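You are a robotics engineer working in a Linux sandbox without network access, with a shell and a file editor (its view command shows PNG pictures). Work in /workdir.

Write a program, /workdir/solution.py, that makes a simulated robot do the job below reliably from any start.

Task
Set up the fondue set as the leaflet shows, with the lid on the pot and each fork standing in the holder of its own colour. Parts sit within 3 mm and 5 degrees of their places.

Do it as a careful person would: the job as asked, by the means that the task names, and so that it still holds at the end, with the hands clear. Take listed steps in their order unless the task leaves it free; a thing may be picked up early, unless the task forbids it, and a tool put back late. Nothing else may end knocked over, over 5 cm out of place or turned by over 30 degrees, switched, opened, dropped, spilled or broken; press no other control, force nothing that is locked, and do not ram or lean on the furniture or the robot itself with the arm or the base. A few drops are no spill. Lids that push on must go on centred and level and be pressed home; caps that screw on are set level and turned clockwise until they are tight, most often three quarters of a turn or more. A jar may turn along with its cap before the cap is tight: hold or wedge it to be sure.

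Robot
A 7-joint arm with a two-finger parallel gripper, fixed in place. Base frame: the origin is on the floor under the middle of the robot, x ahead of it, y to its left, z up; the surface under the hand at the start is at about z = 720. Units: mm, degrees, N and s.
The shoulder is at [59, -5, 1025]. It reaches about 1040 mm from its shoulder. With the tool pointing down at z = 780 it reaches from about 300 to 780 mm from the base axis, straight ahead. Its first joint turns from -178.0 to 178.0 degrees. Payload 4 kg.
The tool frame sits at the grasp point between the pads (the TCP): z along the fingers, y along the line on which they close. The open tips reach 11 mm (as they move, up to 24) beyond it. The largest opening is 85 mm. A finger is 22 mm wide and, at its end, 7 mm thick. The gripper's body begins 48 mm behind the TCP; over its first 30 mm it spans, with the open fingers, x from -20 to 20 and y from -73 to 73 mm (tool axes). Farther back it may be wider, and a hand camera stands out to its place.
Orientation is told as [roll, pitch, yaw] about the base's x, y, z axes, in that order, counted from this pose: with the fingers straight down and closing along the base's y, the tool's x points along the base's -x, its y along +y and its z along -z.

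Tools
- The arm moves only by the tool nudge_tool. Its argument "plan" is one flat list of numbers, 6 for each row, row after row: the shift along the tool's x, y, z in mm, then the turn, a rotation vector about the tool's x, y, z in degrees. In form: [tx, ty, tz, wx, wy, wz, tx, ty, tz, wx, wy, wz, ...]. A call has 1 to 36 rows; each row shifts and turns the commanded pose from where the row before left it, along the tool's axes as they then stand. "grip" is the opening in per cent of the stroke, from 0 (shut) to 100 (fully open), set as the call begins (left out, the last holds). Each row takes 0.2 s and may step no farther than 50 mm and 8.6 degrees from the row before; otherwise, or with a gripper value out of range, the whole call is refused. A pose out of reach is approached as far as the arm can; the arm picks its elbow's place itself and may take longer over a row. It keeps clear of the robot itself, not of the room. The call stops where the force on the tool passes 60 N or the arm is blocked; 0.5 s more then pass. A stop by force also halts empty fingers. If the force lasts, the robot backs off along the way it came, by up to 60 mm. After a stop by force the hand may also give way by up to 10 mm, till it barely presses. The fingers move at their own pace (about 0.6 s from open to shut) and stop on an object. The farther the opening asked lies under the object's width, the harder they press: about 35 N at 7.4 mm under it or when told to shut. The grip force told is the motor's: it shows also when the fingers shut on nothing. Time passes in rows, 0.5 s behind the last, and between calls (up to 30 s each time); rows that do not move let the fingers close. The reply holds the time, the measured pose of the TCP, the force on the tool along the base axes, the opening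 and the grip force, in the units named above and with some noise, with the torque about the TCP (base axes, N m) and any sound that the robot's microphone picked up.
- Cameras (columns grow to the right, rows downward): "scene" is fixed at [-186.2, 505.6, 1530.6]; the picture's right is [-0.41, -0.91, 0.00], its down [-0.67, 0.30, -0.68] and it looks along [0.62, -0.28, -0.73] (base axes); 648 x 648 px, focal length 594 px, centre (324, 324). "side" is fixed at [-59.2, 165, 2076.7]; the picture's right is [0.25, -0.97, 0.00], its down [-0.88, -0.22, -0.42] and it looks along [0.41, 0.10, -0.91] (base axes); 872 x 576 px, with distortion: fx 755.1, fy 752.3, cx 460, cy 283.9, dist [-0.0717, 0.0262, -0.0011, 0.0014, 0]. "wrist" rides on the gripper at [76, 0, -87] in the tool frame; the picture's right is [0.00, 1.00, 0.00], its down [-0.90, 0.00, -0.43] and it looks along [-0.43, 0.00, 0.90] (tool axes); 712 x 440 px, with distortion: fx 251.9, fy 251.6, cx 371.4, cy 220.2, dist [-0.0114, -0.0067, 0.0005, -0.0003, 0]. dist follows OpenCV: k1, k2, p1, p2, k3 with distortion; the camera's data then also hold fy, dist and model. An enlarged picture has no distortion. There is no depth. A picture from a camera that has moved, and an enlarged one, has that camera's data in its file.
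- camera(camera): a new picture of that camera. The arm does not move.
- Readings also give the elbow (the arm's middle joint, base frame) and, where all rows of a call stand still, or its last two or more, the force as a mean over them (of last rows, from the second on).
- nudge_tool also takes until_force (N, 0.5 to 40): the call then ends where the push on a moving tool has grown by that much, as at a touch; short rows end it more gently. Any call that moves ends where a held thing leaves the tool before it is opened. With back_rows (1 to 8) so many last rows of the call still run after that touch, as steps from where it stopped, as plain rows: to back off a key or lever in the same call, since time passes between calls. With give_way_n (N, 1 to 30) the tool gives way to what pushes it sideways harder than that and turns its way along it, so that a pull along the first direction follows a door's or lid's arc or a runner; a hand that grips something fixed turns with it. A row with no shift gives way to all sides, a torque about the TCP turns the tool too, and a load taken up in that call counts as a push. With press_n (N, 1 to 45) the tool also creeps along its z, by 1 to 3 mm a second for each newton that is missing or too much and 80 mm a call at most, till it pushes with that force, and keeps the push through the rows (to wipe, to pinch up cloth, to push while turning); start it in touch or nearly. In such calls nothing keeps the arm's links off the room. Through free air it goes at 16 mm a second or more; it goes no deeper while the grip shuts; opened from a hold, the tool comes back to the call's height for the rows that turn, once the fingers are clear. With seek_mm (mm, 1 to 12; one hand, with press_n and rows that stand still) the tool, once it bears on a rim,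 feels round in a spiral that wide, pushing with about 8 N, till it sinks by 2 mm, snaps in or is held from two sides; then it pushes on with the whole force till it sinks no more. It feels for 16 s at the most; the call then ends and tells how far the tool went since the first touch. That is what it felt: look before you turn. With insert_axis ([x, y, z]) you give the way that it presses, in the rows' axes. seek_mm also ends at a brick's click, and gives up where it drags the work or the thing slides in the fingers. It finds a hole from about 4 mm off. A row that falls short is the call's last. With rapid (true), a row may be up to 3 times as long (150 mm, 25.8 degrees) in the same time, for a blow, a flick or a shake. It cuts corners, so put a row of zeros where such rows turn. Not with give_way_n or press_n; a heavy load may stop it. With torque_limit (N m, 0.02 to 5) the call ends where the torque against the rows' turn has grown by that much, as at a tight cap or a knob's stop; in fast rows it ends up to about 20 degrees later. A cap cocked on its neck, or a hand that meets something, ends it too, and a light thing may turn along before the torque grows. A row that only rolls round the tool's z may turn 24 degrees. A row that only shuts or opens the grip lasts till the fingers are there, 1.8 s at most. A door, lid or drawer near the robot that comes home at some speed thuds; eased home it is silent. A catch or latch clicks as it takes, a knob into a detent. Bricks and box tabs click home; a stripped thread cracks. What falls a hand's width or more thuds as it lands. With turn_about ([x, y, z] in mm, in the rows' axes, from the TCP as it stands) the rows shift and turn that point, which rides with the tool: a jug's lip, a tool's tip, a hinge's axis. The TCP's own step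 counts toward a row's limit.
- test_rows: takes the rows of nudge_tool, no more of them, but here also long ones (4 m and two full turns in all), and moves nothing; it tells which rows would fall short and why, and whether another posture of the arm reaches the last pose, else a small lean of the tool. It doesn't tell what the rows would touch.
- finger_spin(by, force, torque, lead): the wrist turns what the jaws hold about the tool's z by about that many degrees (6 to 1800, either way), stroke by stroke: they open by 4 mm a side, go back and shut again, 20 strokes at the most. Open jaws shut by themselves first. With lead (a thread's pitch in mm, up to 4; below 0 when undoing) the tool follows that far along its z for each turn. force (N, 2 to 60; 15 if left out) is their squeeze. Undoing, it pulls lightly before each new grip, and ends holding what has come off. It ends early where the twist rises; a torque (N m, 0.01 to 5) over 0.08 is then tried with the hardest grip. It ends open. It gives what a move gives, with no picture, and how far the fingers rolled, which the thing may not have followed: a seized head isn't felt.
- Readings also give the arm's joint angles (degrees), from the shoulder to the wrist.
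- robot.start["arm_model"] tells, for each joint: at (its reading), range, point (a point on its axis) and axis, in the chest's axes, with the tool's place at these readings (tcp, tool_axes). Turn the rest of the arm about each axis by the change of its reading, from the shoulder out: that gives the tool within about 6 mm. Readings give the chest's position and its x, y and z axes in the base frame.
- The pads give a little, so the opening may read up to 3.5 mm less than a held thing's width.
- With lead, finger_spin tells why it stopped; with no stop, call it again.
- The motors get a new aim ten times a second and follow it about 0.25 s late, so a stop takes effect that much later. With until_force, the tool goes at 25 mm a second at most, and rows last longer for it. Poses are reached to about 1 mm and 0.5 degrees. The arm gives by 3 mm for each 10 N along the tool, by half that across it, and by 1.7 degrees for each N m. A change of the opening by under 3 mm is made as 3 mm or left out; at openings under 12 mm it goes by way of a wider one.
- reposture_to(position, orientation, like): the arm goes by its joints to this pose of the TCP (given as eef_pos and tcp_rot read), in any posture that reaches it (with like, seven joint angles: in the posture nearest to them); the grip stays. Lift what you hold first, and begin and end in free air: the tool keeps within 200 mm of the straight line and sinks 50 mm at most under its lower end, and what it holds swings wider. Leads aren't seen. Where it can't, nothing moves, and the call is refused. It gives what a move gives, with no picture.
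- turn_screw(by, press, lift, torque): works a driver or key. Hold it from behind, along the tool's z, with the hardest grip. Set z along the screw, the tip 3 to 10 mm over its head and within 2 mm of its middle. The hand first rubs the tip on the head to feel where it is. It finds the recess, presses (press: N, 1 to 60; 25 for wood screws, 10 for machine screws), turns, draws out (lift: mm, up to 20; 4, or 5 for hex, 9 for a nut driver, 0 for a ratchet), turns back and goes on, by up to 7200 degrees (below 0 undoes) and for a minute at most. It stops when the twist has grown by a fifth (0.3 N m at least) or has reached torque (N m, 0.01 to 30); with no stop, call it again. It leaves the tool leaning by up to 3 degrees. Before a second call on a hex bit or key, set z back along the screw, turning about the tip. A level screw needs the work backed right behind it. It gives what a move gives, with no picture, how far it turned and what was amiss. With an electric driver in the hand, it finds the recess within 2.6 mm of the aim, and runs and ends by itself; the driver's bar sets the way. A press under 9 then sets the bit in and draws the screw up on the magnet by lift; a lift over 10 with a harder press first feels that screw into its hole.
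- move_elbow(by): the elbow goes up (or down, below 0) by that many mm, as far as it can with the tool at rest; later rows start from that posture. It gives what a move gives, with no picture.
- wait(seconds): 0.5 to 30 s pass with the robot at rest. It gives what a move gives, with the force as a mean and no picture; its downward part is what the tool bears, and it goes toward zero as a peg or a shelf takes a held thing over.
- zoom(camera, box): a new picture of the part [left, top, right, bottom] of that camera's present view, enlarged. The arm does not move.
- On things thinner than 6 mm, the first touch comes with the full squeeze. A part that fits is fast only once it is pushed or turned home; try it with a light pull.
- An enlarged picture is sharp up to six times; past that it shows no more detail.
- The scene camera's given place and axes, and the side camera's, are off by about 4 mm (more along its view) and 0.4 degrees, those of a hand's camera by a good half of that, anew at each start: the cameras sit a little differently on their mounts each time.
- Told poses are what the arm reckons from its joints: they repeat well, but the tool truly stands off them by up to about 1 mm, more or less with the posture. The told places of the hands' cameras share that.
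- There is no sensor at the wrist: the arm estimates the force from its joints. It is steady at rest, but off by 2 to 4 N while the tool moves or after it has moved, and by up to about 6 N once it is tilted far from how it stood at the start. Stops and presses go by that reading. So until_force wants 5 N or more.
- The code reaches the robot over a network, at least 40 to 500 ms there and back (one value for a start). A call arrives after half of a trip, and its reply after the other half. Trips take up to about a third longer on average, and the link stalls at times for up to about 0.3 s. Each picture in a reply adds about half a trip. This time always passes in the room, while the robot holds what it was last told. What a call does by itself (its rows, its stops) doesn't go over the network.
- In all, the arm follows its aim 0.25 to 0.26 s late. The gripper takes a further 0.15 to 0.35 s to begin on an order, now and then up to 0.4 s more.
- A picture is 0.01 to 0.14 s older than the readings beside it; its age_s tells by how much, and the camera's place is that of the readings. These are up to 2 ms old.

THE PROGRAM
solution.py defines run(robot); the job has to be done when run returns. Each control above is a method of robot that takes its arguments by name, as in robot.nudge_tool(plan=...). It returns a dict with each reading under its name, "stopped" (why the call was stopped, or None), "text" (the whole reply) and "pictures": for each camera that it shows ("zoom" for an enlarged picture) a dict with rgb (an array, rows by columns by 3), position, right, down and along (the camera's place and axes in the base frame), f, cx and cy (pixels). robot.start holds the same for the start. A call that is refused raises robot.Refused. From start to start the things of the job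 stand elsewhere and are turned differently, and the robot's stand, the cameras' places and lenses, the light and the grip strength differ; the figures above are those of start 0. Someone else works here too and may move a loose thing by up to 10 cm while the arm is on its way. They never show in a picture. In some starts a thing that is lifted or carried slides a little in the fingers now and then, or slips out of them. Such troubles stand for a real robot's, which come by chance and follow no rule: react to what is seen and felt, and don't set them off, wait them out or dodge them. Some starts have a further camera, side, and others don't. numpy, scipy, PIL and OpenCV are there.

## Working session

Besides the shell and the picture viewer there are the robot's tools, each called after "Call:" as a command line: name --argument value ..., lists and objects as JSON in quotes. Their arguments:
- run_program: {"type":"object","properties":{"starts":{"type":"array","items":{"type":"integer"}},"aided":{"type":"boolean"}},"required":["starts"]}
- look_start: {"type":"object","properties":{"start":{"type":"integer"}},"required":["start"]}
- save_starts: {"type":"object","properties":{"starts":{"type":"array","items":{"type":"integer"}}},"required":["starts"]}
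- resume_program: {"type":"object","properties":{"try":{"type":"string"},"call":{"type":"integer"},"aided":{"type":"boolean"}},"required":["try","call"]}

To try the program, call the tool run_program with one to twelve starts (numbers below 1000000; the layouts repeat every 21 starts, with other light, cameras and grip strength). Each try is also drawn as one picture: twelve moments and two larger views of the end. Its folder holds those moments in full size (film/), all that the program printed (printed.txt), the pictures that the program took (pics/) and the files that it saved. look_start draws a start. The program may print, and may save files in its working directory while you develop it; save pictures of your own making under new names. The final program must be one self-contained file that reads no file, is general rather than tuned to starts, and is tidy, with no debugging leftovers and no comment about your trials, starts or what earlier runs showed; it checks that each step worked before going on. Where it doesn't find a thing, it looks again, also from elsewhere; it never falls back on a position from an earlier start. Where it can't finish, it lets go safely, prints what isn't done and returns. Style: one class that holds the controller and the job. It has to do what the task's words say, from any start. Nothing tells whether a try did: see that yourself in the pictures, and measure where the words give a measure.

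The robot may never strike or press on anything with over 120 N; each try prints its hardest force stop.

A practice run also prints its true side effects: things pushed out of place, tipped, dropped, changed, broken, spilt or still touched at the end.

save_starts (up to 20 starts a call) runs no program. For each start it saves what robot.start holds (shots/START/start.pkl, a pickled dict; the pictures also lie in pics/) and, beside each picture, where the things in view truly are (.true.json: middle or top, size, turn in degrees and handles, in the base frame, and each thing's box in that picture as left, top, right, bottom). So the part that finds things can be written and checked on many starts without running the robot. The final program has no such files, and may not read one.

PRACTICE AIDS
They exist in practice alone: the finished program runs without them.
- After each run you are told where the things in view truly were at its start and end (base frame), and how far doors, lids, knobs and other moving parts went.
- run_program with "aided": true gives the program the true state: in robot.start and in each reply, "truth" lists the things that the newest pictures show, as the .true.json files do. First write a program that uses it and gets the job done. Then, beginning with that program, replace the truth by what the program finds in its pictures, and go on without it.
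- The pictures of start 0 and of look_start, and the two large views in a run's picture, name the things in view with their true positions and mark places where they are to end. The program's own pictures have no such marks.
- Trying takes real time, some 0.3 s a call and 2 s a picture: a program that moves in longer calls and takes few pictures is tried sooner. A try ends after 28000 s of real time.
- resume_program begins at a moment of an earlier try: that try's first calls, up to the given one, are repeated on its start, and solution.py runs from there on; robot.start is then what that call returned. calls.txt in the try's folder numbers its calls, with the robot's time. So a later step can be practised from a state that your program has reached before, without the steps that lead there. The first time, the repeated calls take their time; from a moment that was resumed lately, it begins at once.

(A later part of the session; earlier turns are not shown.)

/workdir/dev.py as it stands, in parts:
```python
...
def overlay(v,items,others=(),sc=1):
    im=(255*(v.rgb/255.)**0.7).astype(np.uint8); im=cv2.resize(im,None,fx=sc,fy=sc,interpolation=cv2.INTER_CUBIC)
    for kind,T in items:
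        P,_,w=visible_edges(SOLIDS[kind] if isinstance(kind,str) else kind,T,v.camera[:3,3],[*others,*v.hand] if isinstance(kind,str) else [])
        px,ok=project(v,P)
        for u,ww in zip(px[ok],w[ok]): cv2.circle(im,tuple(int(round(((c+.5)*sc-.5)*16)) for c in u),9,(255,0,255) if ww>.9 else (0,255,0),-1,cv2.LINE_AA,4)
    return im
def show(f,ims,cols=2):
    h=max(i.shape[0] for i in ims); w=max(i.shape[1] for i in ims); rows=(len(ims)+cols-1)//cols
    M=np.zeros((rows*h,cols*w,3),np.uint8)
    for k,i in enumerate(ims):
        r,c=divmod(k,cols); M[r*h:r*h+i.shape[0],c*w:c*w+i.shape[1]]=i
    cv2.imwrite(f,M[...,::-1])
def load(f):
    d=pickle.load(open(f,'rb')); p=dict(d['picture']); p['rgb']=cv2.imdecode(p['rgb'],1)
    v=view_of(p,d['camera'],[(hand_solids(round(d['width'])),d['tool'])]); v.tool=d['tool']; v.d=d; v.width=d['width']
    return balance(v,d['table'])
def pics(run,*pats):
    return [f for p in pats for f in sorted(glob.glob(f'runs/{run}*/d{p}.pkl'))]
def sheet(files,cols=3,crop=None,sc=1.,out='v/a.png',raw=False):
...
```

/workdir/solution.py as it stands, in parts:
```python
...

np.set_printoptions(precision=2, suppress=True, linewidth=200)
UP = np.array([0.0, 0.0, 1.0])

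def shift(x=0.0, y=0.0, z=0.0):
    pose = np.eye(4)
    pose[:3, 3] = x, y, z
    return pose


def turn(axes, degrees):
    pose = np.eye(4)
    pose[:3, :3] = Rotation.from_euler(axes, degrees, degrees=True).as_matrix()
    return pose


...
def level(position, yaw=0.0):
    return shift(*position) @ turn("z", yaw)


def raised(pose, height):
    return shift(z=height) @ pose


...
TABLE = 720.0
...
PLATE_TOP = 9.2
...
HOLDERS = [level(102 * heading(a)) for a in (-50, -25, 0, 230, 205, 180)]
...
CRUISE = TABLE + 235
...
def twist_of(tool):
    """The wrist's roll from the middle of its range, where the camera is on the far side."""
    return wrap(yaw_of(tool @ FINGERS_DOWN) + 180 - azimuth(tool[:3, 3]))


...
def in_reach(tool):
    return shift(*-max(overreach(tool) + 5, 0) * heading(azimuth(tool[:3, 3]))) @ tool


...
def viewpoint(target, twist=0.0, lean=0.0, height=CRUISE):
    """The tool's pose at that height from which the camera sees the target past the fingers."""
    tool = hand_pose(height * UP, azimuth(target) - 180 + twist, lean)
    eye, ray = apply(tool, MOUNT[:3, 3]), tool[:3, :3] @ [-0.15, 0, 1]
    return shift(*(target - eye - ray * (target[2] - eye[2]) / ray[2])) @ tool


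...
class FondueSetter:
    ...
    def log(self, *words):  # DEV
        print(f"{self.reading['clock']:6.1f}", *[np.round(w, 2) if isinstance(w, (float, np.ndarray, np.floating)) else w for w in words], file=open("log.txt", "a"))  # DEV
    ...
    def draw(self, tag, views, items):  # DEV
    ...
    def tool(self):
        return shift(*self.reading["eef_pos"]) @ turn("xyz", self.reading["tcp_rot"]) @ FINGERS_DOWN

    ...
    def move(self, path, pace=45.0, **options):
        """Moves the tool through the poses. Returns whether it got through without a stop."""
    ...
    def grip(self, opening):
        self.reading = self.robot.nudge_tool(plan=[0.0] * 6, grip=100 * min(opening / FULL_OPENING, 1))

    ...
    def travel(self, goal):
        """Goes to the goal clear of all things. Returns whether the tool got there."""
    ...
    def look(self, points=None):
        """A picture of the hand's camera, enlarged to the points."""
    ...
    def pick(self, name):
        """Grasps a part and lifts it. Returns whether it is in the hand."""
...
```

View /workdir/start0/pics/000_scene.png

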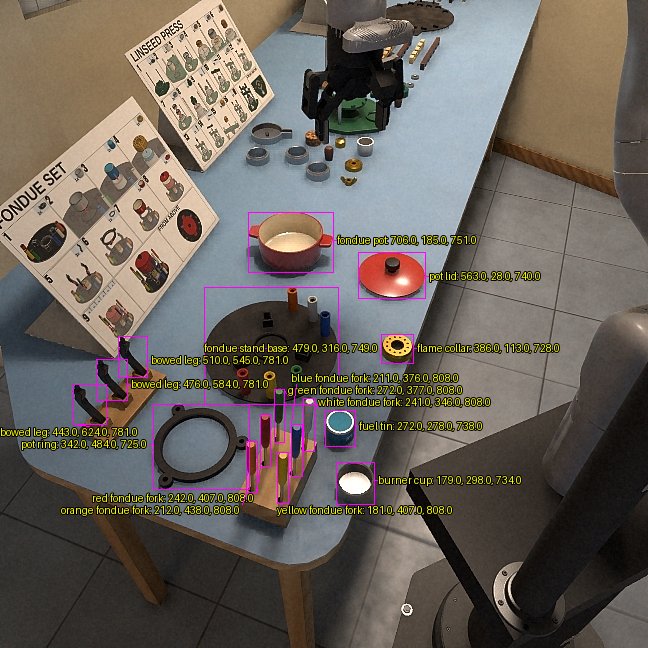

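```bash
cd /workdir && cat runs/013_start2/log.txt | cut -c1-220 | head -150; ls runs/013_start2 | head -100
```

```text
   9.7 base [535.55 248.71 716.83] -43.38 0.7
  29.1 calibrated 5 [ 0.93  0.65 -3.43 -0.07 -0.16  0.17] [535.33 248.35 719.89] 0.31
  29.1 tints ['blue', 'white', 'orange', 'green', 'yellow', 'red'] [0.76 0.88 0.84 0.97 0.93 0.93] [0.01 0.   0.06 0.   0.02 0.  ]
  40.6 spot pot [(0.48, [800.0, 126.0]), (0.11, [769.0, 149.0]), (0.07, [649.0, 23.0])]
  40.6 spot lid [(0.52, [687.0, -21.0]), (0.17, [929.0, 241.0])]
  40.6 spot ring [(0.51, [406.0, 467.0]), (0.11, [166.0, 233.0]), (0.1, [206.0, 192.0])]
  40.6 spot block [(0.5, [277.0, 329.0]), (0.22, [287.0, 286.0]), (0.21, [245.0, 358.0])]
  40.6 spot rack [(0.49, [523.0, 528.0]), (0.25, [496.0, 556.0])]
  40.6 spot tin [(0.64, [421.0, 119.0]), (0.19, [363.0, 171.0]), (0.14, [216.0, 297.0])]
  40.6 spot collar [(0.49, [451.0, 42.0])]
  40.6 spot cup [(0.6, [359.0, 167.0]), (0.38, [796.0, 572.0]), (0.35, [884.0, 246.0])]
  59.7 legs [0.58 0.48 0.51 0.09 0.08 0.1 ]
  69.7 forks [0.44 0.45 0.45 0.49 0.38 0.45]
  69.7 tints ['green', 'white', 'red', 'blue', 'orange', 'yellow'] [0.61 0.82 0.66 0.67 0.78 0.72] [0.04 0.   0.19 0.07 0.15 0.14]
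  69.7 grasp cup rating 24.63 2.16 twist -29.16 lean 0.3
  79.0   fit cup [-0.57 -2.42  0.2   0.06 -0.05 -0.  ] support 0.59
  79.0    TRUE-mine [-1.7  0.2 -0.1] tilt 0/0.4
  89.5   gripped 53.8 [-0.21 -0.08 -0.23 -0.03 -0.05  0.14] [-0.7, 0.2, -0.5]
  90.9   hold firm [-0.24  0.4  -0.14  0.06  0.09  0.  ] foot [-0.19  0.37 -0.14] support 0.54 0.58 53.8
  90.9    TRUE-mine [-1.3  0.7 -0.4] tilt 0/0.5
  95.5   hold firm [-0.06 -0.04  0.    0.01  0.12  0.01] foot [ 0.   -0.04  0.  ] support 0.63 0.64 53.8
  95.5    TRUE-mine [-1.6  0.3  0.1] tilt 1/0.1
  96.8   fit base [ 0.33 -0.65 -0.05  0.06  0.05 -0.01] support 0.65
 103.2   lowered [ 0.21  0.1   0.48 -0.   -0.35  0.29] [-0.5, -1.8, 5.6] [0.3, 0.2, 0.07] 18.6
 106.4   fit cup [ 0.28  0.12 -0.01  0.13 -0.3   0.  ] support 0.67
 106.4 placed cup [-0.22  0.49  0.48  0.62 -0.41 90.29] TRUE-mine [-1.3 -0.1 -0.4] tilt 0/0.7
 106.4 grasp tin rating 24.52 -5.23 twist 41.59 lean 0.25
 115.4   fit tin [ 0.7  -1.54  1.29  0.    0.2   0.  ] support 0.76
 115.4    TRUE-mine [-1.7 -0.   0.1] tilt 0/0.1
 125.0   gripped 44.5 [ 0.54  0.6  -0.73  0.14  0.16  0.08] [0.0, -0.3, 3.1]
 126.4   hold firm [-0.24  1.01 -0.44  0.11 -0.07 -0.03] foot [-0.3   0.91 -0.44] support 0.69 0.69 44.5
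 126.4    TRUE-mine [-1.8 -0.4  0.1] tilt 0/0.1
 130.8   hold firm [-0.01 -0.   -0.05 -0.03 -0.02  0.  ] foot [-0.03  0.02 -0.05] support 0.74 0.74 44.5
 130.8    TRUE-mine [-1.9  0.5 -0.8] tilt 0/0.2
 132.0   fit base [ 0.06  0.07  0.17  0.04  0.04 -0.04] support 0.67
 138.7   lowered [-0.42 -0.01 -0.07  0.03  0.15 -0.39] [-2.5, -1.2, 7.3] [0.04, 0.06, 0.04] -16.8
 141.9   fit tin [ 0.02  0.38  0.82 -0.09  0.12  0.  ] support 0.74
 141.9 placed tin [ -0.28   0.45   0.75  -0.02   0.28 -15.39] TRUE-mine [-1.6  0.4 -1. ] tilt 0/0.3
 141.9 grasp collar rating 24.92 9.81 twist 4.59 lean 0.12
 149.2   fit collar [-0.93 -2.48  1.12  0.    0.23  0.04] support 0.65
 149.2    TRUE-mine [-1.   0.7  0.4] tilt 0/0.1
 159.9   gripped 53.1 [-0.14  0.41  0.15 -0.14 -0.29  0.34] [0.1, 0.5, 1.0]
 161.3   hold SLID [ 1.44  0.9  -2.5   0.12  1.37  0.06] foot [ 1.98  0.85 -2.52] support 0.67 0.71 53.1
 161.3    TRUE-mine [-2.7  0.8 -1.4] tilt 0/1.4
 165.2   hold firm [-0.03  0.01  0.02 -0.06 -0.04 -0.01] foot [-0.04  0.03  0.02] support 0.76 0.76 53.1
 165.2    TRUE-mine [-1.7 -1.8 -1.8] tilt 1/0.2
 166.5   fit base [-0.05  0.35 -0.26 -0.01  0.02 -0.01] support 0.61
 171.3   lowered [ 0.86 -0.19  1.04 -0.1  -0.02  0.01] [-0.4, 0.9, 6.6] [-0.14, -0.01, 0.11] 44.0
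 174.6   fit collar [-0.3   0.2  -0.96  0.37 -1.07 -0.22] support 0.76
 174.6 placed collar [ -0.29   0.48   0.07   1.31  -0.37 119.78] TRUE-mine [-1.8 -1.3 -1.7] tilt 0/1.1
 174.6 grasp first leg rating -0.15 21.07 twist 178.47 lean 5.89
 183.3   fit first leg [ 0.69  0.8  -0.52 -0.15 -0.15 -0.14] support 0.72
 183.3    TRUE-mine [-0.3 -1.3  1.5] tilt 4/4.0
 193.7   gripped 9.9 [-0.19 -0.33 -0.35  0.17  0.04 -0.1 ] [0.1, -0.6, 0.4]
 195.1   hold firm [-0.28  0.23 -0.13  0.25  0.36  0.09] foot [ 0.23 -0.09 -0.29] support 0.66 0.67 9.9
 195.1    TRUE-mine [-1.3 -0.6  1.8] tilt 4/4.3
 199.3   hold SLID [-2.57 -0.03  2.97 -0.08  1.44 -0.22] foot [-0.55 -0.03  2.27] support 0.7 0.74 9.9
 199.3    TRUE-mine [-3.8  0.2  3.8] tilt 0/1.5
 200.9   fit base [-1.4   0.32 -0.05  0.03 -0.04  0.14] support 0.71
 205.2   lowered [ 1.69 -0.32 -1.66 -0.11 -0.54  0.18] [2.9, -0.3, 3.5] [-0.22, 0.16, 0.12] 118.9
 209.0   fit first leg [ 0.7   0.16 -0.77  0.29  2.63 -0.66] support 0.74
 209.0 placed first leg [ 2.4  -0.16 -2.42  0.18  2.09 -0.49] TRUE-mine [-3.4 -0.2  2.9] tilt 2/2.1
 209.0 grasp second leg rating -0.53 21.41 twist 175.15 lean 6.29
 215.5   fit second leg [ 0.24  0.79  0.04 -0.14  0.72 -0.84] support 0.72
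 215.5    TRUE-mine [-1.2 -1.9  2.5] tilt 4/4.4
 223.1   gripped 9.9 [-0.32 -0.34 -0.04  0.16  0.06 -0.13] [0.0, -2.1, 2.1]
 224.5   hold firm [-0.23  0.24 -0.28  0.42  0.65  0.03] foot [ 0.69 -0.34 -0.59] support 0.65 0.66 9.9
 224.5    TRUE-mine [-0.5 -1.9  1.8] tilt 4/5.0
 235.3   hold firm [-0.06  0.06  0.09 -0.26 -0.01 -0.61] foot [-0.08  0.12  0.1 ] support 0.63 0.64 9.9
 235.3    TRUE-mine [ 0.1 -1.3  1.8] tilt 1/0.1
 236.9   fit base [ 1.2  -1.52 -0.13  0.06 -0.01 -0.23] support 0.68
 244.2   lowered [ 0.58 -0.05 -1.09 -0.09  0.18 -0.06] [-1.6, 3.0, 2.8] [-0.1, 0.1, 0.2] -85.1
 247.6   fit second leg [ 1.23  0.24 -3.07 -0.02  3.42 -0.29] support 0.7
 247.6 placed second leg [ 1.81  0.18 -4.16 -0.11  3.6  -0.36] TRUE-mine [-0.2 -2.8  5. ] tilt 2/3.6
 247.6 grasp third leg rating 14.58 22.28 twist 170.26 lean 6.3
 260.6   fit third leg [-0.85  0.41 -0.21  0.04  0.8  -0.44] support 0.74
 260.6    TRUE-mine [-1.6 -1.2  2. ] tilt 5/4.5
 271.1   gripped 9.9 [ 0.28 -0.79  0.39  0.16 -0.2  -0.41] [-0.3, -0.3, 1.2]
 272.5   hold firm [-0.19 -0.26 -0.15  0.12  0.63  0.16] foot [ 0.7  -0.35 -0.44] support 0.64 0.67 9.9
 272.5    TRUE-mine [-1.2 -1.7  1.2] tilt 5/5.1
 280.2   hold firm [-0.11  0.03  0.17  0.06 -0.06 -0.19] foot [-0.18 -0.15  0.2 ] support 0.68 0.71 9.9
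 280.2    TRUE-mine [-0.9  1.   1.1] tilt 1/0.3
 281.8   fit base [ 1.1   1.07  0.12 -0.01 -0.01  0.12] support 0.68
 286.2   lowered [ 0.6  -0.44 -1.19 -0.25 -0.32  0.24] [-1.3, -2.9, 6.0] [-0.09, 0.31, 0.15] 24.3
 289.4   fit third leg [ 0.5  -0.1  -1.12  0.22  3.27 -0.06] support 0.76
 289.4 placed third leg [ 1.1  -0.55 -2.31 -0.04  2.95  0.16] TRUE-mine [-0.3  1.2  2.9] tilt 2/3.0
 289.4 grasp ring rating 24.91 24.77 twist -6.42 lean 0.08
 300.7   fit ring [-3.78  0.84 -0.04  0.2  -0.16  0.12] support 0.68
 300.7    TRUE-mine [-15.8  -3.2   0.5] tilt 0/0.2
 310.9   gripped 14.1 [ 0.57  0.26 -0.08  0.18 -0.2  -0.07] [0.3, -0.5, 0.4]
 312.3   hold firm [-0.18  0.76 -0.08  1.63  0.02 -0.42] foot [0.26 0.01 1.55] support 0.67 0.67 14.1
 312.3    TRUE-mine [-16.1  -3.2   1. ] tilt 2/2.0
 316.9   hold firm [-0.01  0.38  0.02  0.85 -0.05  0.01] foot [-0.04 -0.02  0.87] support 0.66 0.66 14.1
 316.9    TRUE-mine [-15.7  -3.3   0.5] tilt 1/0.8
 318.2   fit base [-1.15 -0.54  0.18 -0.01  0.07  0.01] support 0.69
 325.2   lowered [ 0.26 -0.88  0.15 -0.4   0.08 -0.09] [0.2, -0.5, 4.6] [0.12, 0.28, 0.08] 22.9
 328.4   fit ring [ 0.17  0.55 -0.33  0.73 -0.2   0.01] support 0.68
 328.4 placed ring [  0.07   0.54  -0.18   0.33   0.27 119.92] TRUE-mine [-15.7  -3.9   0.2] tilt 0/0.4
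 328.4 grasp pot rating 23.89 24.85 twist -86.13 lean 0.6
 337.9   fit pot [ 0.17  0.82  1.33 -0.17  0.59 -0.35] support 0.65
 337.9    TRUE-mine [-0.9  0.6  0.2] tilt 0/0.3
 345.7   gripped 4.8 [-0.63 -0.05 -0.34  0.18  0.08  0.23] [0.8, 0.1, 1.1]
 348.1   hold firm [ 0.23  0.77 -0.13 -1.58  0.21  0.23] foot [0.69 2.33 1.62] support 0.72 0.72 4.8
 348.1    TRUE-mine [-1.3  0.7 -0. ] tilt 2/1.8
 353.8   hold firm [ 0.11  0.04 -0.12 -0.05  0.07 -0.06] foot [ 0.12  0.08 -0.08] support 0.64 0.64 4.8
 353.8    TRUE-mine [-1.9  0.3 -0.6] tilt 1/0.7
 355.1   fit base [ 0.6   0.79  0.23 -0.02  0.01 -0.01] support 0.76
 359.5   lowered [-0.24  0.1   0.08 -0.06  0.06  0.03] [-0.9, -1.6, 1.0] [-0.31, 0.0, 0.07] -4.7
 363.3   fit pot [-0.2  -0.23 -0.42 -0.02  0.12  0.03] support 0.63
 363.3 placed pot [   0.43    0.13   -0.34    0.28    0.14 -179.94] TRUE-mine [-1.4 -0.4  0.2] tilt 0/0.2
 363.3 grasp lid rating 24.83 24.96 twist 1.98 lean 0.61
 370.3   fit lid [-0.91  0.44  0.78  0.25  0.    0.02] support 0.35
 370.3    TRUE-mine [-0.4  0.6  3.1] tilt 0/0.8
 378.1   gripped 29.1 [ 0.61 -0.28 -0.27  0.28  0.01 -0.14] [-0.1, -1.1, 0.1]
 379.4   hold SLID [ 0.43  0.03 -3.15 -0.58  0.22 -0.  ] foot [ 0.6   0.49 -3.16] support 0.38 0.74 29.1
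 379.4    TRUE-mine [-1.8  1.5 -0.5] tilt 0/0.2
 385.6   hold firm [ 0.1  -0.   -0.15  0.03 -0.09 -0.  ] foot [ 0.04 -0.03 -0.15] support 0.7 0.7 29.1
 385.6    TRUE-mine [-1.   0.6  0.2] tilt 0/0.3
 386.9   fit base [-0.54 -0.01 -0.64 -0.01  0.05 -0.1 ] support 0.75
 393.4   lowered [-0.03 -0.07  0.46  0.28 -0.12 -0.15] [-2.2, -1.1, 5.4] [0.07, 0.04, 0.03] 8.3
 396.6   fit lid [ 0.27  0.33  0.27 -0.05 -0.18  0.  ] support 0.69
 396.6 placed lid [-0.18  0.29  0.73  0.39 -0.1  74.85] TRUE-mine [-2.1 -0.1 -0.2] tilt 0/0.4
 396.6 grasp blue fork rating 8.37 23.45 twist 79.27 lean 4.46
 403.1   fit blue fork [ 0.44 -1.26  0.01 -0.04 -0.12 -0.  ] support 0.79
 403.1    TRUE-mine [-0.8 -1.1  0.9] tilt 4/4.5
 411.6   gripped 12.8 [-0.09  0.49  0.15  0.19  0.11 -0.09] [-0.8, 0.2, 0.6]
 413.8   hold firm [-0.23  1.16 -0.07  0.41  0.06 -0.01] foot [-0.06  0.07 -0.07] support 0.71 0.69 12.8
 413.8    TRUE-mine [-1.6 -1.   1.2] tilt 4/4.1
 419.6   hold firm [-0.01 -0.25  0.03 -0.11 -0.07  0.  ] foot [-0.19  0.04  0.03] support 0.71 0.72 12.8
 419.6    TRUE-mine [-1.5  0.7  1.7] tilt 0/0.2
 420.8   fit base [ 0.73  0.58  0.4  -0.04 -0.02  0.11] support 0.75
 430.0   lowered [ 0.28  0.3  -1.37  0.11  0.11 -0.2 ] [0.0, -1.8, 3.0] [0.11, 0.09, 0.08] 72.1
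 433.0   fit blue fork [-0.23 -0.03 -0.57  2.21 -0.4   0.  ] support 0.79
 433.0 placed blue fork [ -0.23  -0.16  -1.94   1.47   2.59 134.78] TRUE-mine [-0.8  0.   1.4] tilt 2/2.3
 433.0 grasp white fork rating 23.82 10.57 twist -3.94 lean 4.58
 438.8   fit white fork [-1.04 -1.16 -0.14 -0.27  0.18 -0.  ] support 0.69
 438.8    TRUE-mine [-1.  -1.3  0.3] tilt 5/4.8
 444.7   gripped 12.8 [-0.15 -0.13  0.09 -0.06  0.17  0.17] [-0.7, -0.8, -0.3]
 446.9   hold firm [-0.2   0.32 -0.16  0.07 -0.03  0.  ] foot [-0.27  0.14 -0.16] support 0.67 0.66 12.8
 446.9    TRUE-mine [-1.4 -0.8  0.3] tilt 5/4.8
 452.7   hold firm [-0.04 -0.04 -0.01 -0.08 -0.    0.  ] foot [-0.06  0.18 -0.01] support 0.59 0.58 12.8
 452.7    TRUE-mine [-1.3  1.  -0.1] tilt 1/0.3
 453.9   fit base [-0.16  0.03  0.37  0.03  0.    0.01] support 0.79
 462.2   lowered [-0.59  0.22 -0.87  0.1   0.26 -0.08] [-1.6, 0.6, 7.4] [-0.23, 0.06, 0.06] 4.9
 465.8   fit white fork [ 0.12 -0.15  1.55  2.06  2.   -0.  ] support 0.77
 465.8 placed white fork [  0.36  -0.29   0.68  -2.2    3.62 149.87] TRUE-mine [-2.4  0.3 -0.5] tilt 3/3.1
 465.8 grasp orange fork rating 7.51 10.49 twist 29.42 lean 4.81
 472.4   fit orange fork [ 0.   -0.3  -0.51 -0.26  0.08 -0.  ] support 0.69
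 472.4    TRUE-mine [-0.8 -1.2  0.1] tilt 5/5.1
 479.0   gripped 12.8 [ 0.02  0.12 -0.27 -0.01  0.01  0.2 ] [-0.5, -0.5, 1.6]
calls.txt
d001_base.jpg
d001_base.pkl
d002_survey.jpg
d002_survey.pkl
d003_survey.jpg
d003_survey.pkl
d004_survey.jpg
d004_survey.pkl
d005_legs.jpg
d005_legs.pkl
d006_legs.jpg
d006_legs.pkl
d007_forks.jpg
d007_forks.pkl
d008_forks.jpg
d008_forks.pkl
d009_forks.jpg
d009_forks.pkl
d010_cup.jpg
d010_cup.pkl
d011_held_cup.jpg
d011_held_cup.pkl
d012_held_cup.jpg
d012_held_cup.pkl
d013_base.jpg
d013_base.pkl
d014_cup.jpg
d014_cup.pkl
d015_tin.jpg
d015_tin.pkl
d016_held_tin.jpg
d016_held_tin.pkl
d017_held_tin.jpg
d017_held_tin.pkl
d018_base.jpg
d018_base.pkl
d019_tin.jpg
d019_tin.pkl
d020_collar.jpg
d020_collar.pkl
d021_held_collar.jpg
d021_held_collar.pkl
d022_held_collar.jpg
d022_held_collar.pkl
d023_base.jpg
d023_base.pkl
d024_collar.jpg
d024_collar.pkl
d025_first_leg.jpg
d025_first_leg.pkl
d026_held_first_leg.jpg
d026_held_first_leg.pkl
d027_held_first_leg.jpg
d027_held_first_leg.pkl
d028_base.jpg
d028_base.pkl
d029_first_leg.jpg
d029_first_leg.pkl
d030_second_leg.jpg
d030_second_leg.pkl
d031_held_second_leg.jpg
d031_held_second_leg.pkl
d032_held_second_leg.jpg
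d032_held_second_leg.pkl
d033_base.jpg
d033_base.pkl
d034_second_leg.jpg
d034_second_leg.pkl
d035_third_leg.jpg
d035_third_leg.pkl
d036_held_third_leg.jpg
d036_held_third_leg.pkl
d037_held_third_leg.jpg
d037_held_third_leg.pkl
d038_base.jpg
d038_base.pkl
d039_third_leg.jpg
d039_third_leg.pkl
d040_ring.jpg
d040_ring.pkl
d041_held_ring.jpg
d041_held_ring.pkl
d042_held_ring.jpg
d042_held_ring.pkl
d043_base.jpg
d043_base.pkl
d044_ring.jpg
d044_ring.pkl
d045_pot.jpg
d045_pot.pkl
d046_held_pot.jpg
d046_held_pot.pkl
d047_held_pot.jpg
d047_held_pot.pkl
d048_base.jpg
d048_base.pkl
d049_pot.jpg
d049_pot.pkl
d050_lid.jpg
```

```bash
cd /workdir && cat > t10.py <<'E'
from dev import *
fs=[]
for k in ['cup','tin','collar','first_leg','ring','pot','lid','red_fork','white_fork']:
    fs.append(pics('013_start2','*_held_'+k)[0])
sheet(fs,3,None,0.7,raw=True)
E
python3 t10.py
```

```text
(no output)
```

View /workdir/v/a.png

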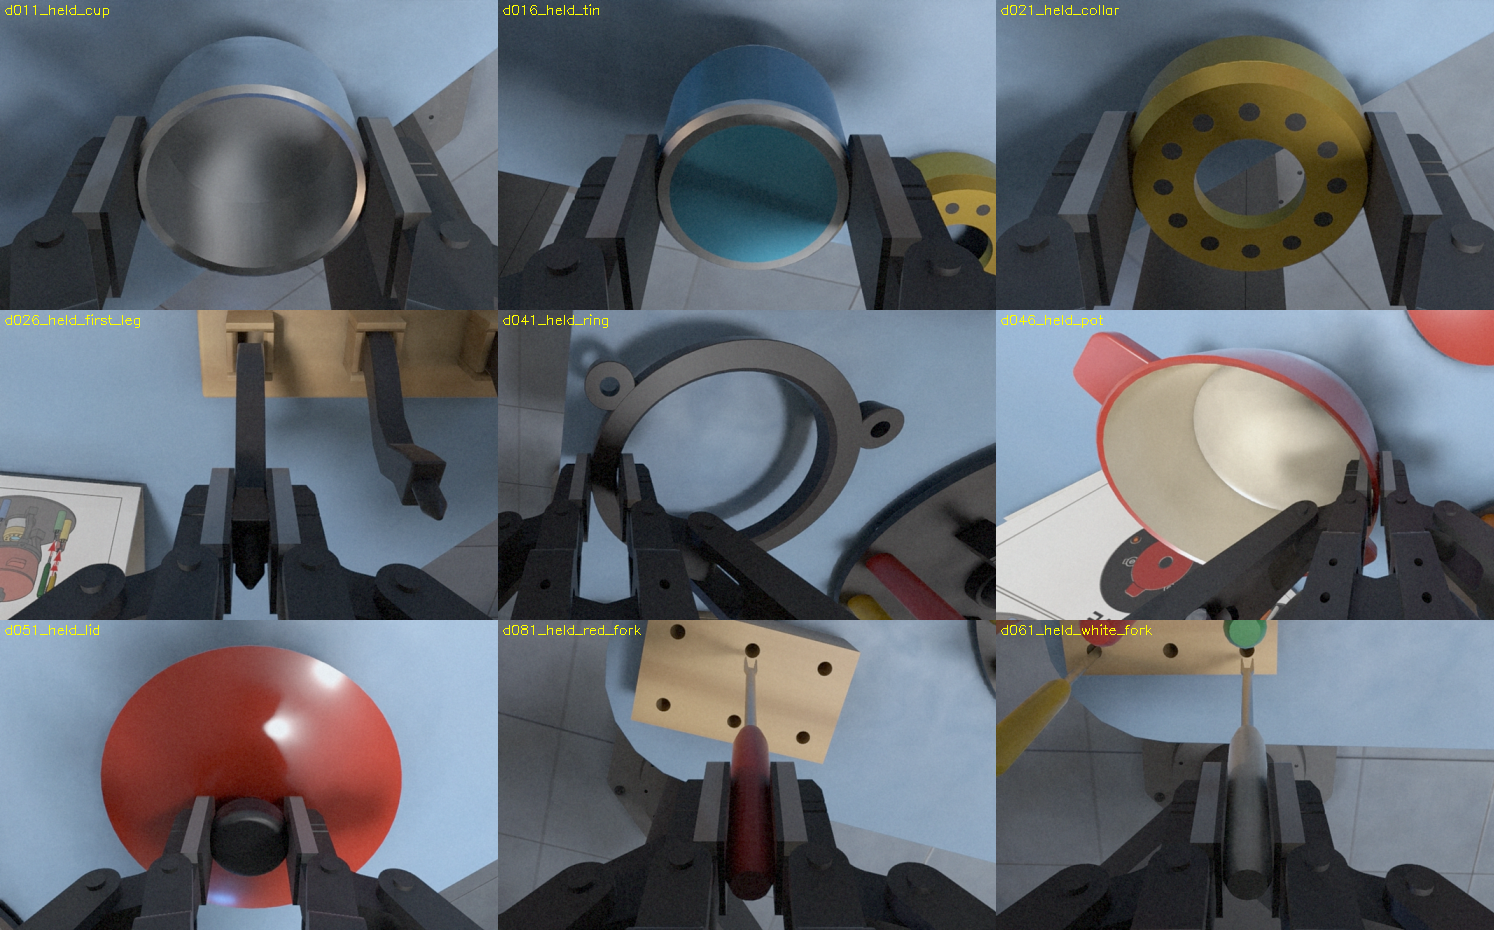

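```bash
cd /workdir && cat > t10.py <<'E'
from dev import *
ims=[]
for run in ['013_start3','013_start7','013_start9']:
    for f in pics(run,'*_legs'):
        v=load(f); ims.append(overlay(v,v.d['items'][1:],sc=1.0))
show('v/a.png',ims,2)
E
python3 t10.py
```

```text
(no output)
```

View /workdir/v/a.png

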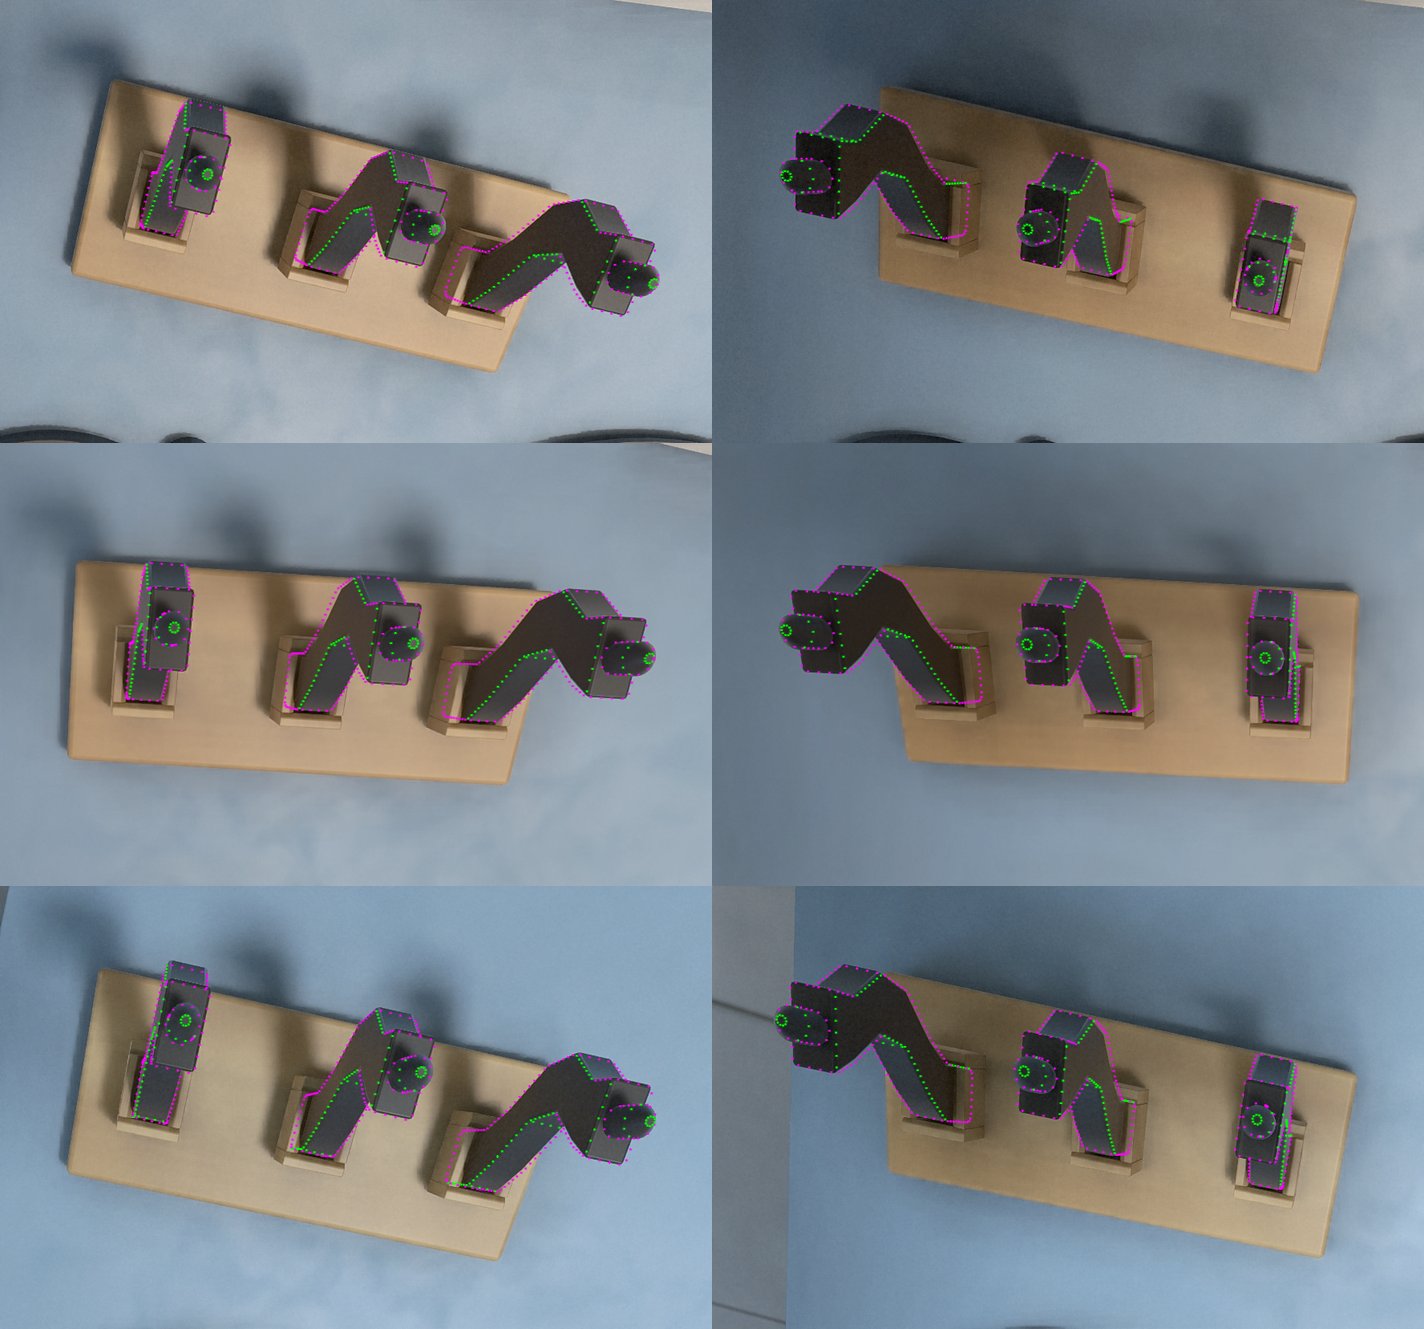

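```bash
cd /workdir && head -45 runs/013_start2/calls.txt | cut -c1-130; ls runs/013_start2 | tail -8; python3 - <<'E'
import pickle,numpy as np
np.set_printoptions(precision=0,suppress=True)
d=pickle.load(open('runs/013_start2/d010_cup.pkl','rb'))
for k,p in d['poses'].items(): print(k,p[:3,3])
E
```

```text
1 1.2 s nudge_tool
2 7.5 s reposture_to
3 9.7 s nudge_tool
4 9.8 s camera
5 9.9 s zoom
6 16.7 s nudge_tool
7 16.7 s zoom
8 20.8 s nudge_tool
9 20.9 s zoom
10 24.9 s nudge_tool
11 25.0 s zoom
12 29.1 s nudge_tool
13 29.1 s zoom
14 34.1 s nudge_tool
15 34.2 s camera
16 37.5 s nudge_tool
17 37.6 s camera
18 40.6 s nudge_tool
19 40.7 s camera
20 57.1 s nudge_tool
21 57.2 s zoom
22 59.7 s nudge_tool
23 59.8 s zoom
24 65.0 s nudge_tool
25 65.0 s zoom
26 67.3 s nudge_tool
27 67.4 s zoom
28 69.7 s nudge_tool
29 69.8 s zoom
30 75.2 s nudge_tool
31 79.0 s nudge_tool
32 79.1 s zoom
33 80.2 s nudge_tool
34 81.2 s nudge_tool
35 82.3 s nudge_tool
36 84.9 s nudge_tool
37 85.9 s nudge_tool
38 86.9 s nudge_tool
39 87.8 s nudge_tool
40 89.5 s nudge_tool
41 90.9 s nudge_tool
42 91.0 s zoom
43 95.5 s nudge_tool
44 95.6 s zoom
45 96.8 s nudge_tool
d084_red_fork.pkl
film
film.png
log.txt
pics
printed.txt
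settles.pkl
solution.py
base [535. 248. 720.]
pot [800. 126. 718.]
lid [687. -21. 716.]
ring [406. 467. 720.]
block [277. 325. 719.]
rack [519. 525. 719.]
tin [421. 119. 719.]
collar [451.  42. 718.]
cup [359. 167. 720.]
leaflet [795. 336. 720.]
first leg [555. 486. 732.]
second leg [519. 525. 730.]
third leg [484. 563. 731.]
red fork [293. 342. 725.]
orange fork [261. 372. 726.]
yellow fork [231. 340. 725.]
green fork [325. 314. 725.]
blue fork [262. 310. 725.]
white fork [293. 281. 726.]
```

View /workdir/runs/013_start2/d003_survey.jpg

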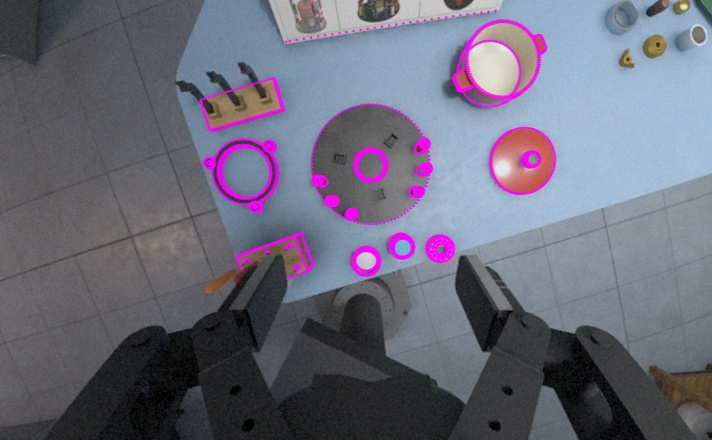

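```bash
cd /workdir && mkdir -p exp && cat > build.py <<'E'
import glob,sys
s=''.join(open(f).read() for f in sorted(glob.glob('src/[a-z]_*.py')))
if 'final' in sys.argv: s=''.join(l for l in s.splitlines(True) if not l.rstrip().endswith('# DEV'))
else: s=s.replace('UP = np.array','np.set_printoptions(precision=2, suppress=True, linewidth=200)\nUP = np.array',1)
for a in sys.argv[1:]:
    if a.endswith('.py'): s+='\n\n'+open(a).read()
compile(s,'solution.py','exec'); open('solution.py','w').write(s); print(len(s.splitlines()),'lines')
E
python3 - <<'E'
import pickle,numpy as np
d=pickle.load(open('/workdir/runs/013_start2/d010_cup.pkl','rb'))
p=pickle.load(open('/workdir/runs/013_start2/d002_survey.pkl','rb'))['picture']
mount=np.linalg.inv(d['tool'])@d['camera']
open('/workdir/exp/lay.py','w').write(f'''
def run(robot):
    robot.start["pictures"] = robot.camera(camera="wrist")["pictures"]
    j = FondueSetter(robot)
    j.reading = robot.wait(seconds=0.5)
    j.mount = np.array({mount.tolist()})
    j.table_colour = np.array({d['table'].tolist()})
    j.poses = {{k: np.array(v) for k, v in { {k:v.tolist() for k,v in d['poses'].items()} }.items()}}
    j.seats["green fork"] = "base", HOLDERS[0] @ shift(z=PLATE_TOP)
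    for name, at, tip in (("first leg", [590, 70], turn("x", 35)), ("green fork", [640, 130], turn("z", 50) @ turn("x", -35))):
        j.pick(name)
        goal = level([*at, TABLE + 6], 0 if "fork" in name else 230) @ tip
        if "fork" in name:
            goal = max((goal @ turn("z", a) for a in range(0, 360, 30)), key=lambda g: -abs(twist_of(g @ inv(j.hold))))
        j.travel(raised(goal @ inv(j.hold), 30))
        j.move([goal @ inv(j.hold)], 5, until_force=8)
        j.held = None
        j.grip(80)
        j.move([raised(j.tool(), 100)])
        j.poses.pop(name)
        j.travel(in_reach(viewpoint(np.r_[at, TABLE], 0, 0, CRUISE)))
        j.draw("wide", [j.look()], [])
        word = "green fondue fork" if "fork" in name else "leg"
        t = min([t for t in j.truth if t["name"].endswith(word)], key=lambda t: t["centre"][2])
        j.log(t)
        c = np.array(t["centre"], float)
        for twist, lean, height in ((0, 0, TABLE + 120), (90, 0, TABLE + 130), (-90, 0, TABLE + 130), (45, 20, TABLE + 130)):
            j.travel(in_reach(viewpoint(c, twist, lean, height)))
            r = 0.55 * max(t["size"])
            j.draw("lying " + name, [j.look(c + r * np.array([[1, 0, 0], [-1, 0, 0], [0, 1, 0], [0, -1, 0]]))], [])
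''')
E
python3 build.py exp/lay.py
```

```text
1264 lines
```

Call:
resume_program --try "013_start2" --call 29 --aided true

```text
start 2: the program ran to its end; ended at 181 s after 52 calls; force stops 0; side effects: none; picture: runs/014_start2/film.png
truly, at the start (base frame, mm): fondue stand base middle [534.0, 248.0, 749.0], turned -43.0 degrees; burner cup middle [357.0, 165.0, 734.0], turned -132.0 degrees; fuel tin middle [420.0, 117.0, 738.0], turned -38.0 degrees; flame collar middle [450.0, 40.0, 728.0], turned -139.0 degrees; bowed leg middle [491.0, 570.0, 781.0], turned 43.0 degrees; bowed leg middle [527.0, 532.0, 781.0], turned 43.0 degrees; bowed leg middle [563.0, 494.0, 781.0], turned 43.0 degrees; pot ring middle [397.0, 458.0, 725.0], turned -47.0 degrees; fondue pot middle [798.0, 126.0, 751.0], turned -37.0 degrees; pot lid middle [686.0, -20.0, 740.0], turned -64.0 degrees; red fondue fork middle [288.0, 337.0, 808.0], turned -43.0 degrees; yellow fondue fork middle [227.0, 334.0, 808.0], turned -43.0 degrees; green fondue fork middle [319.0, 308.0, 808.0], turned -43.0 degrees; blue fondue fork middle [258.0, 305.0, 808.0], turned -43.0 degrees; white fondue fork middle [289.0, 276.0, 808.0], turned -43.0 degrees; orange fondue fork middle [256.0, 366.0, 808.0], turned -43.0 degrees
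truly, at the end (base frame, mm): fondue stand base middle [534.0, 248.0, 749.0], turned -43.0 degrees; burner cup middle [357.0, 165.0, 734.0], turned -132.0 degrees; fuel tin middle [420.0, 117.0, 738.0], turned -38.0 degrees; flame collar middle [450.0, 40.0, 728.0], turned -139.0 degrees; bowed leg middle [491.0, 570.0, 781.0], turned 44.0 degrees; bowed leg middle [527.0, 533.0, 781.0], turned 44.0 degrees; bowed leg middle [562.0, 96.0, 725.0], turned -136.0 degrees; pot ring middle [397.0, 458.0, 725.0], turned -47.0 degrees; fondue pot middle [798.0, 126.0, 751.0], turned -37.0 degrees; pot lid middle [686.0, -20.0, 740.0], turned -64.0 degrees; red fondue fork middle [288.0, 337.0, 808.0], turned -43.0 degrees; yellow fondue fork middle [227.0, 334.0, 808.0], turned -43.0 degrees; green fondue fork middle [589.0, 158.0, 735.0], turned -124.0 degrees; blue fondue fork middle [258.0, 305.0, 808.0], turned -43.0 degrees; white fondue fork middle [289.0, 276.0, 808.0], turned -43.0 degrees; orange fondue fork middle [256.0, 366.0, 808.0], turned -43.0 degrees
```

```bash
cd /workdir && tail -12 runs/014_start2/log.txt | cut -c1-330; python3 - <<'E'
from dev import *
sheet(pics('014_start2','*lying*'),2,None,1.0,raw=True)
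E
```

```text
  71.0 grasp first leg rating -0.15 21.07 twist 178.47 lean 5.89
  79.1   fit first leg [ 0.94  0.62 -0.4  -0.09 -0.21 -0.1 ] support 0.7
  79.1    TRUE-mine [-0.6 -1.3  1.3] tilt 4/3.9
  89.8   gripped 9.9 [-0.04 -0.27  0.07  0.07  0.1   0.23] [0.1, 0.2, -0.7]
 107.7    MOVED bowed leg [563.0, 494.0, 781.0] -> [562.0, 96.0, 725.0] tilt 90 tcp [562.9, 67.2, 954.8]
 107.7 {'name': 'bowed leg', 'centre': [562.0, 96.0, 725.0], 'size': [34.0, 10.0, 98.0], 'yaw': -136.0, 'tilt': 90, 'foot_top_z': [720.0, 730.0]}
 129.7 grasp green fork rating 7.95 24.99 twist -48.49 lean 4.75
 136.8   fit green fork [-0.24 -0.35 -0.12 -0.47  0.09 -0.  ] support 0.74
 136.8    TRUE-mine [-1.2 -0.3  1.2] tilt 5/5.2
 145.5   gripped 12.8 [-0.3   0.12 -0.03  0.49 -0.06 -0.03] [-0.1, 0.4, -0.7]
 159.2    MOVED green fondue fork [319.0, 308.0, 808.0] -> [589.0, 158.0, 735.0] tilt 90 tcp [613.5, 124.3, 954.8]
 159.2 {'name': 'green fondue fork', 'centre': [589.0, 158.0, 735.0], 'size': [13.0, 13.0, 165.0], 'yaw': -124.0, 'tilt': 90, 'foot_top_z': [725.0, 745.0]}
```

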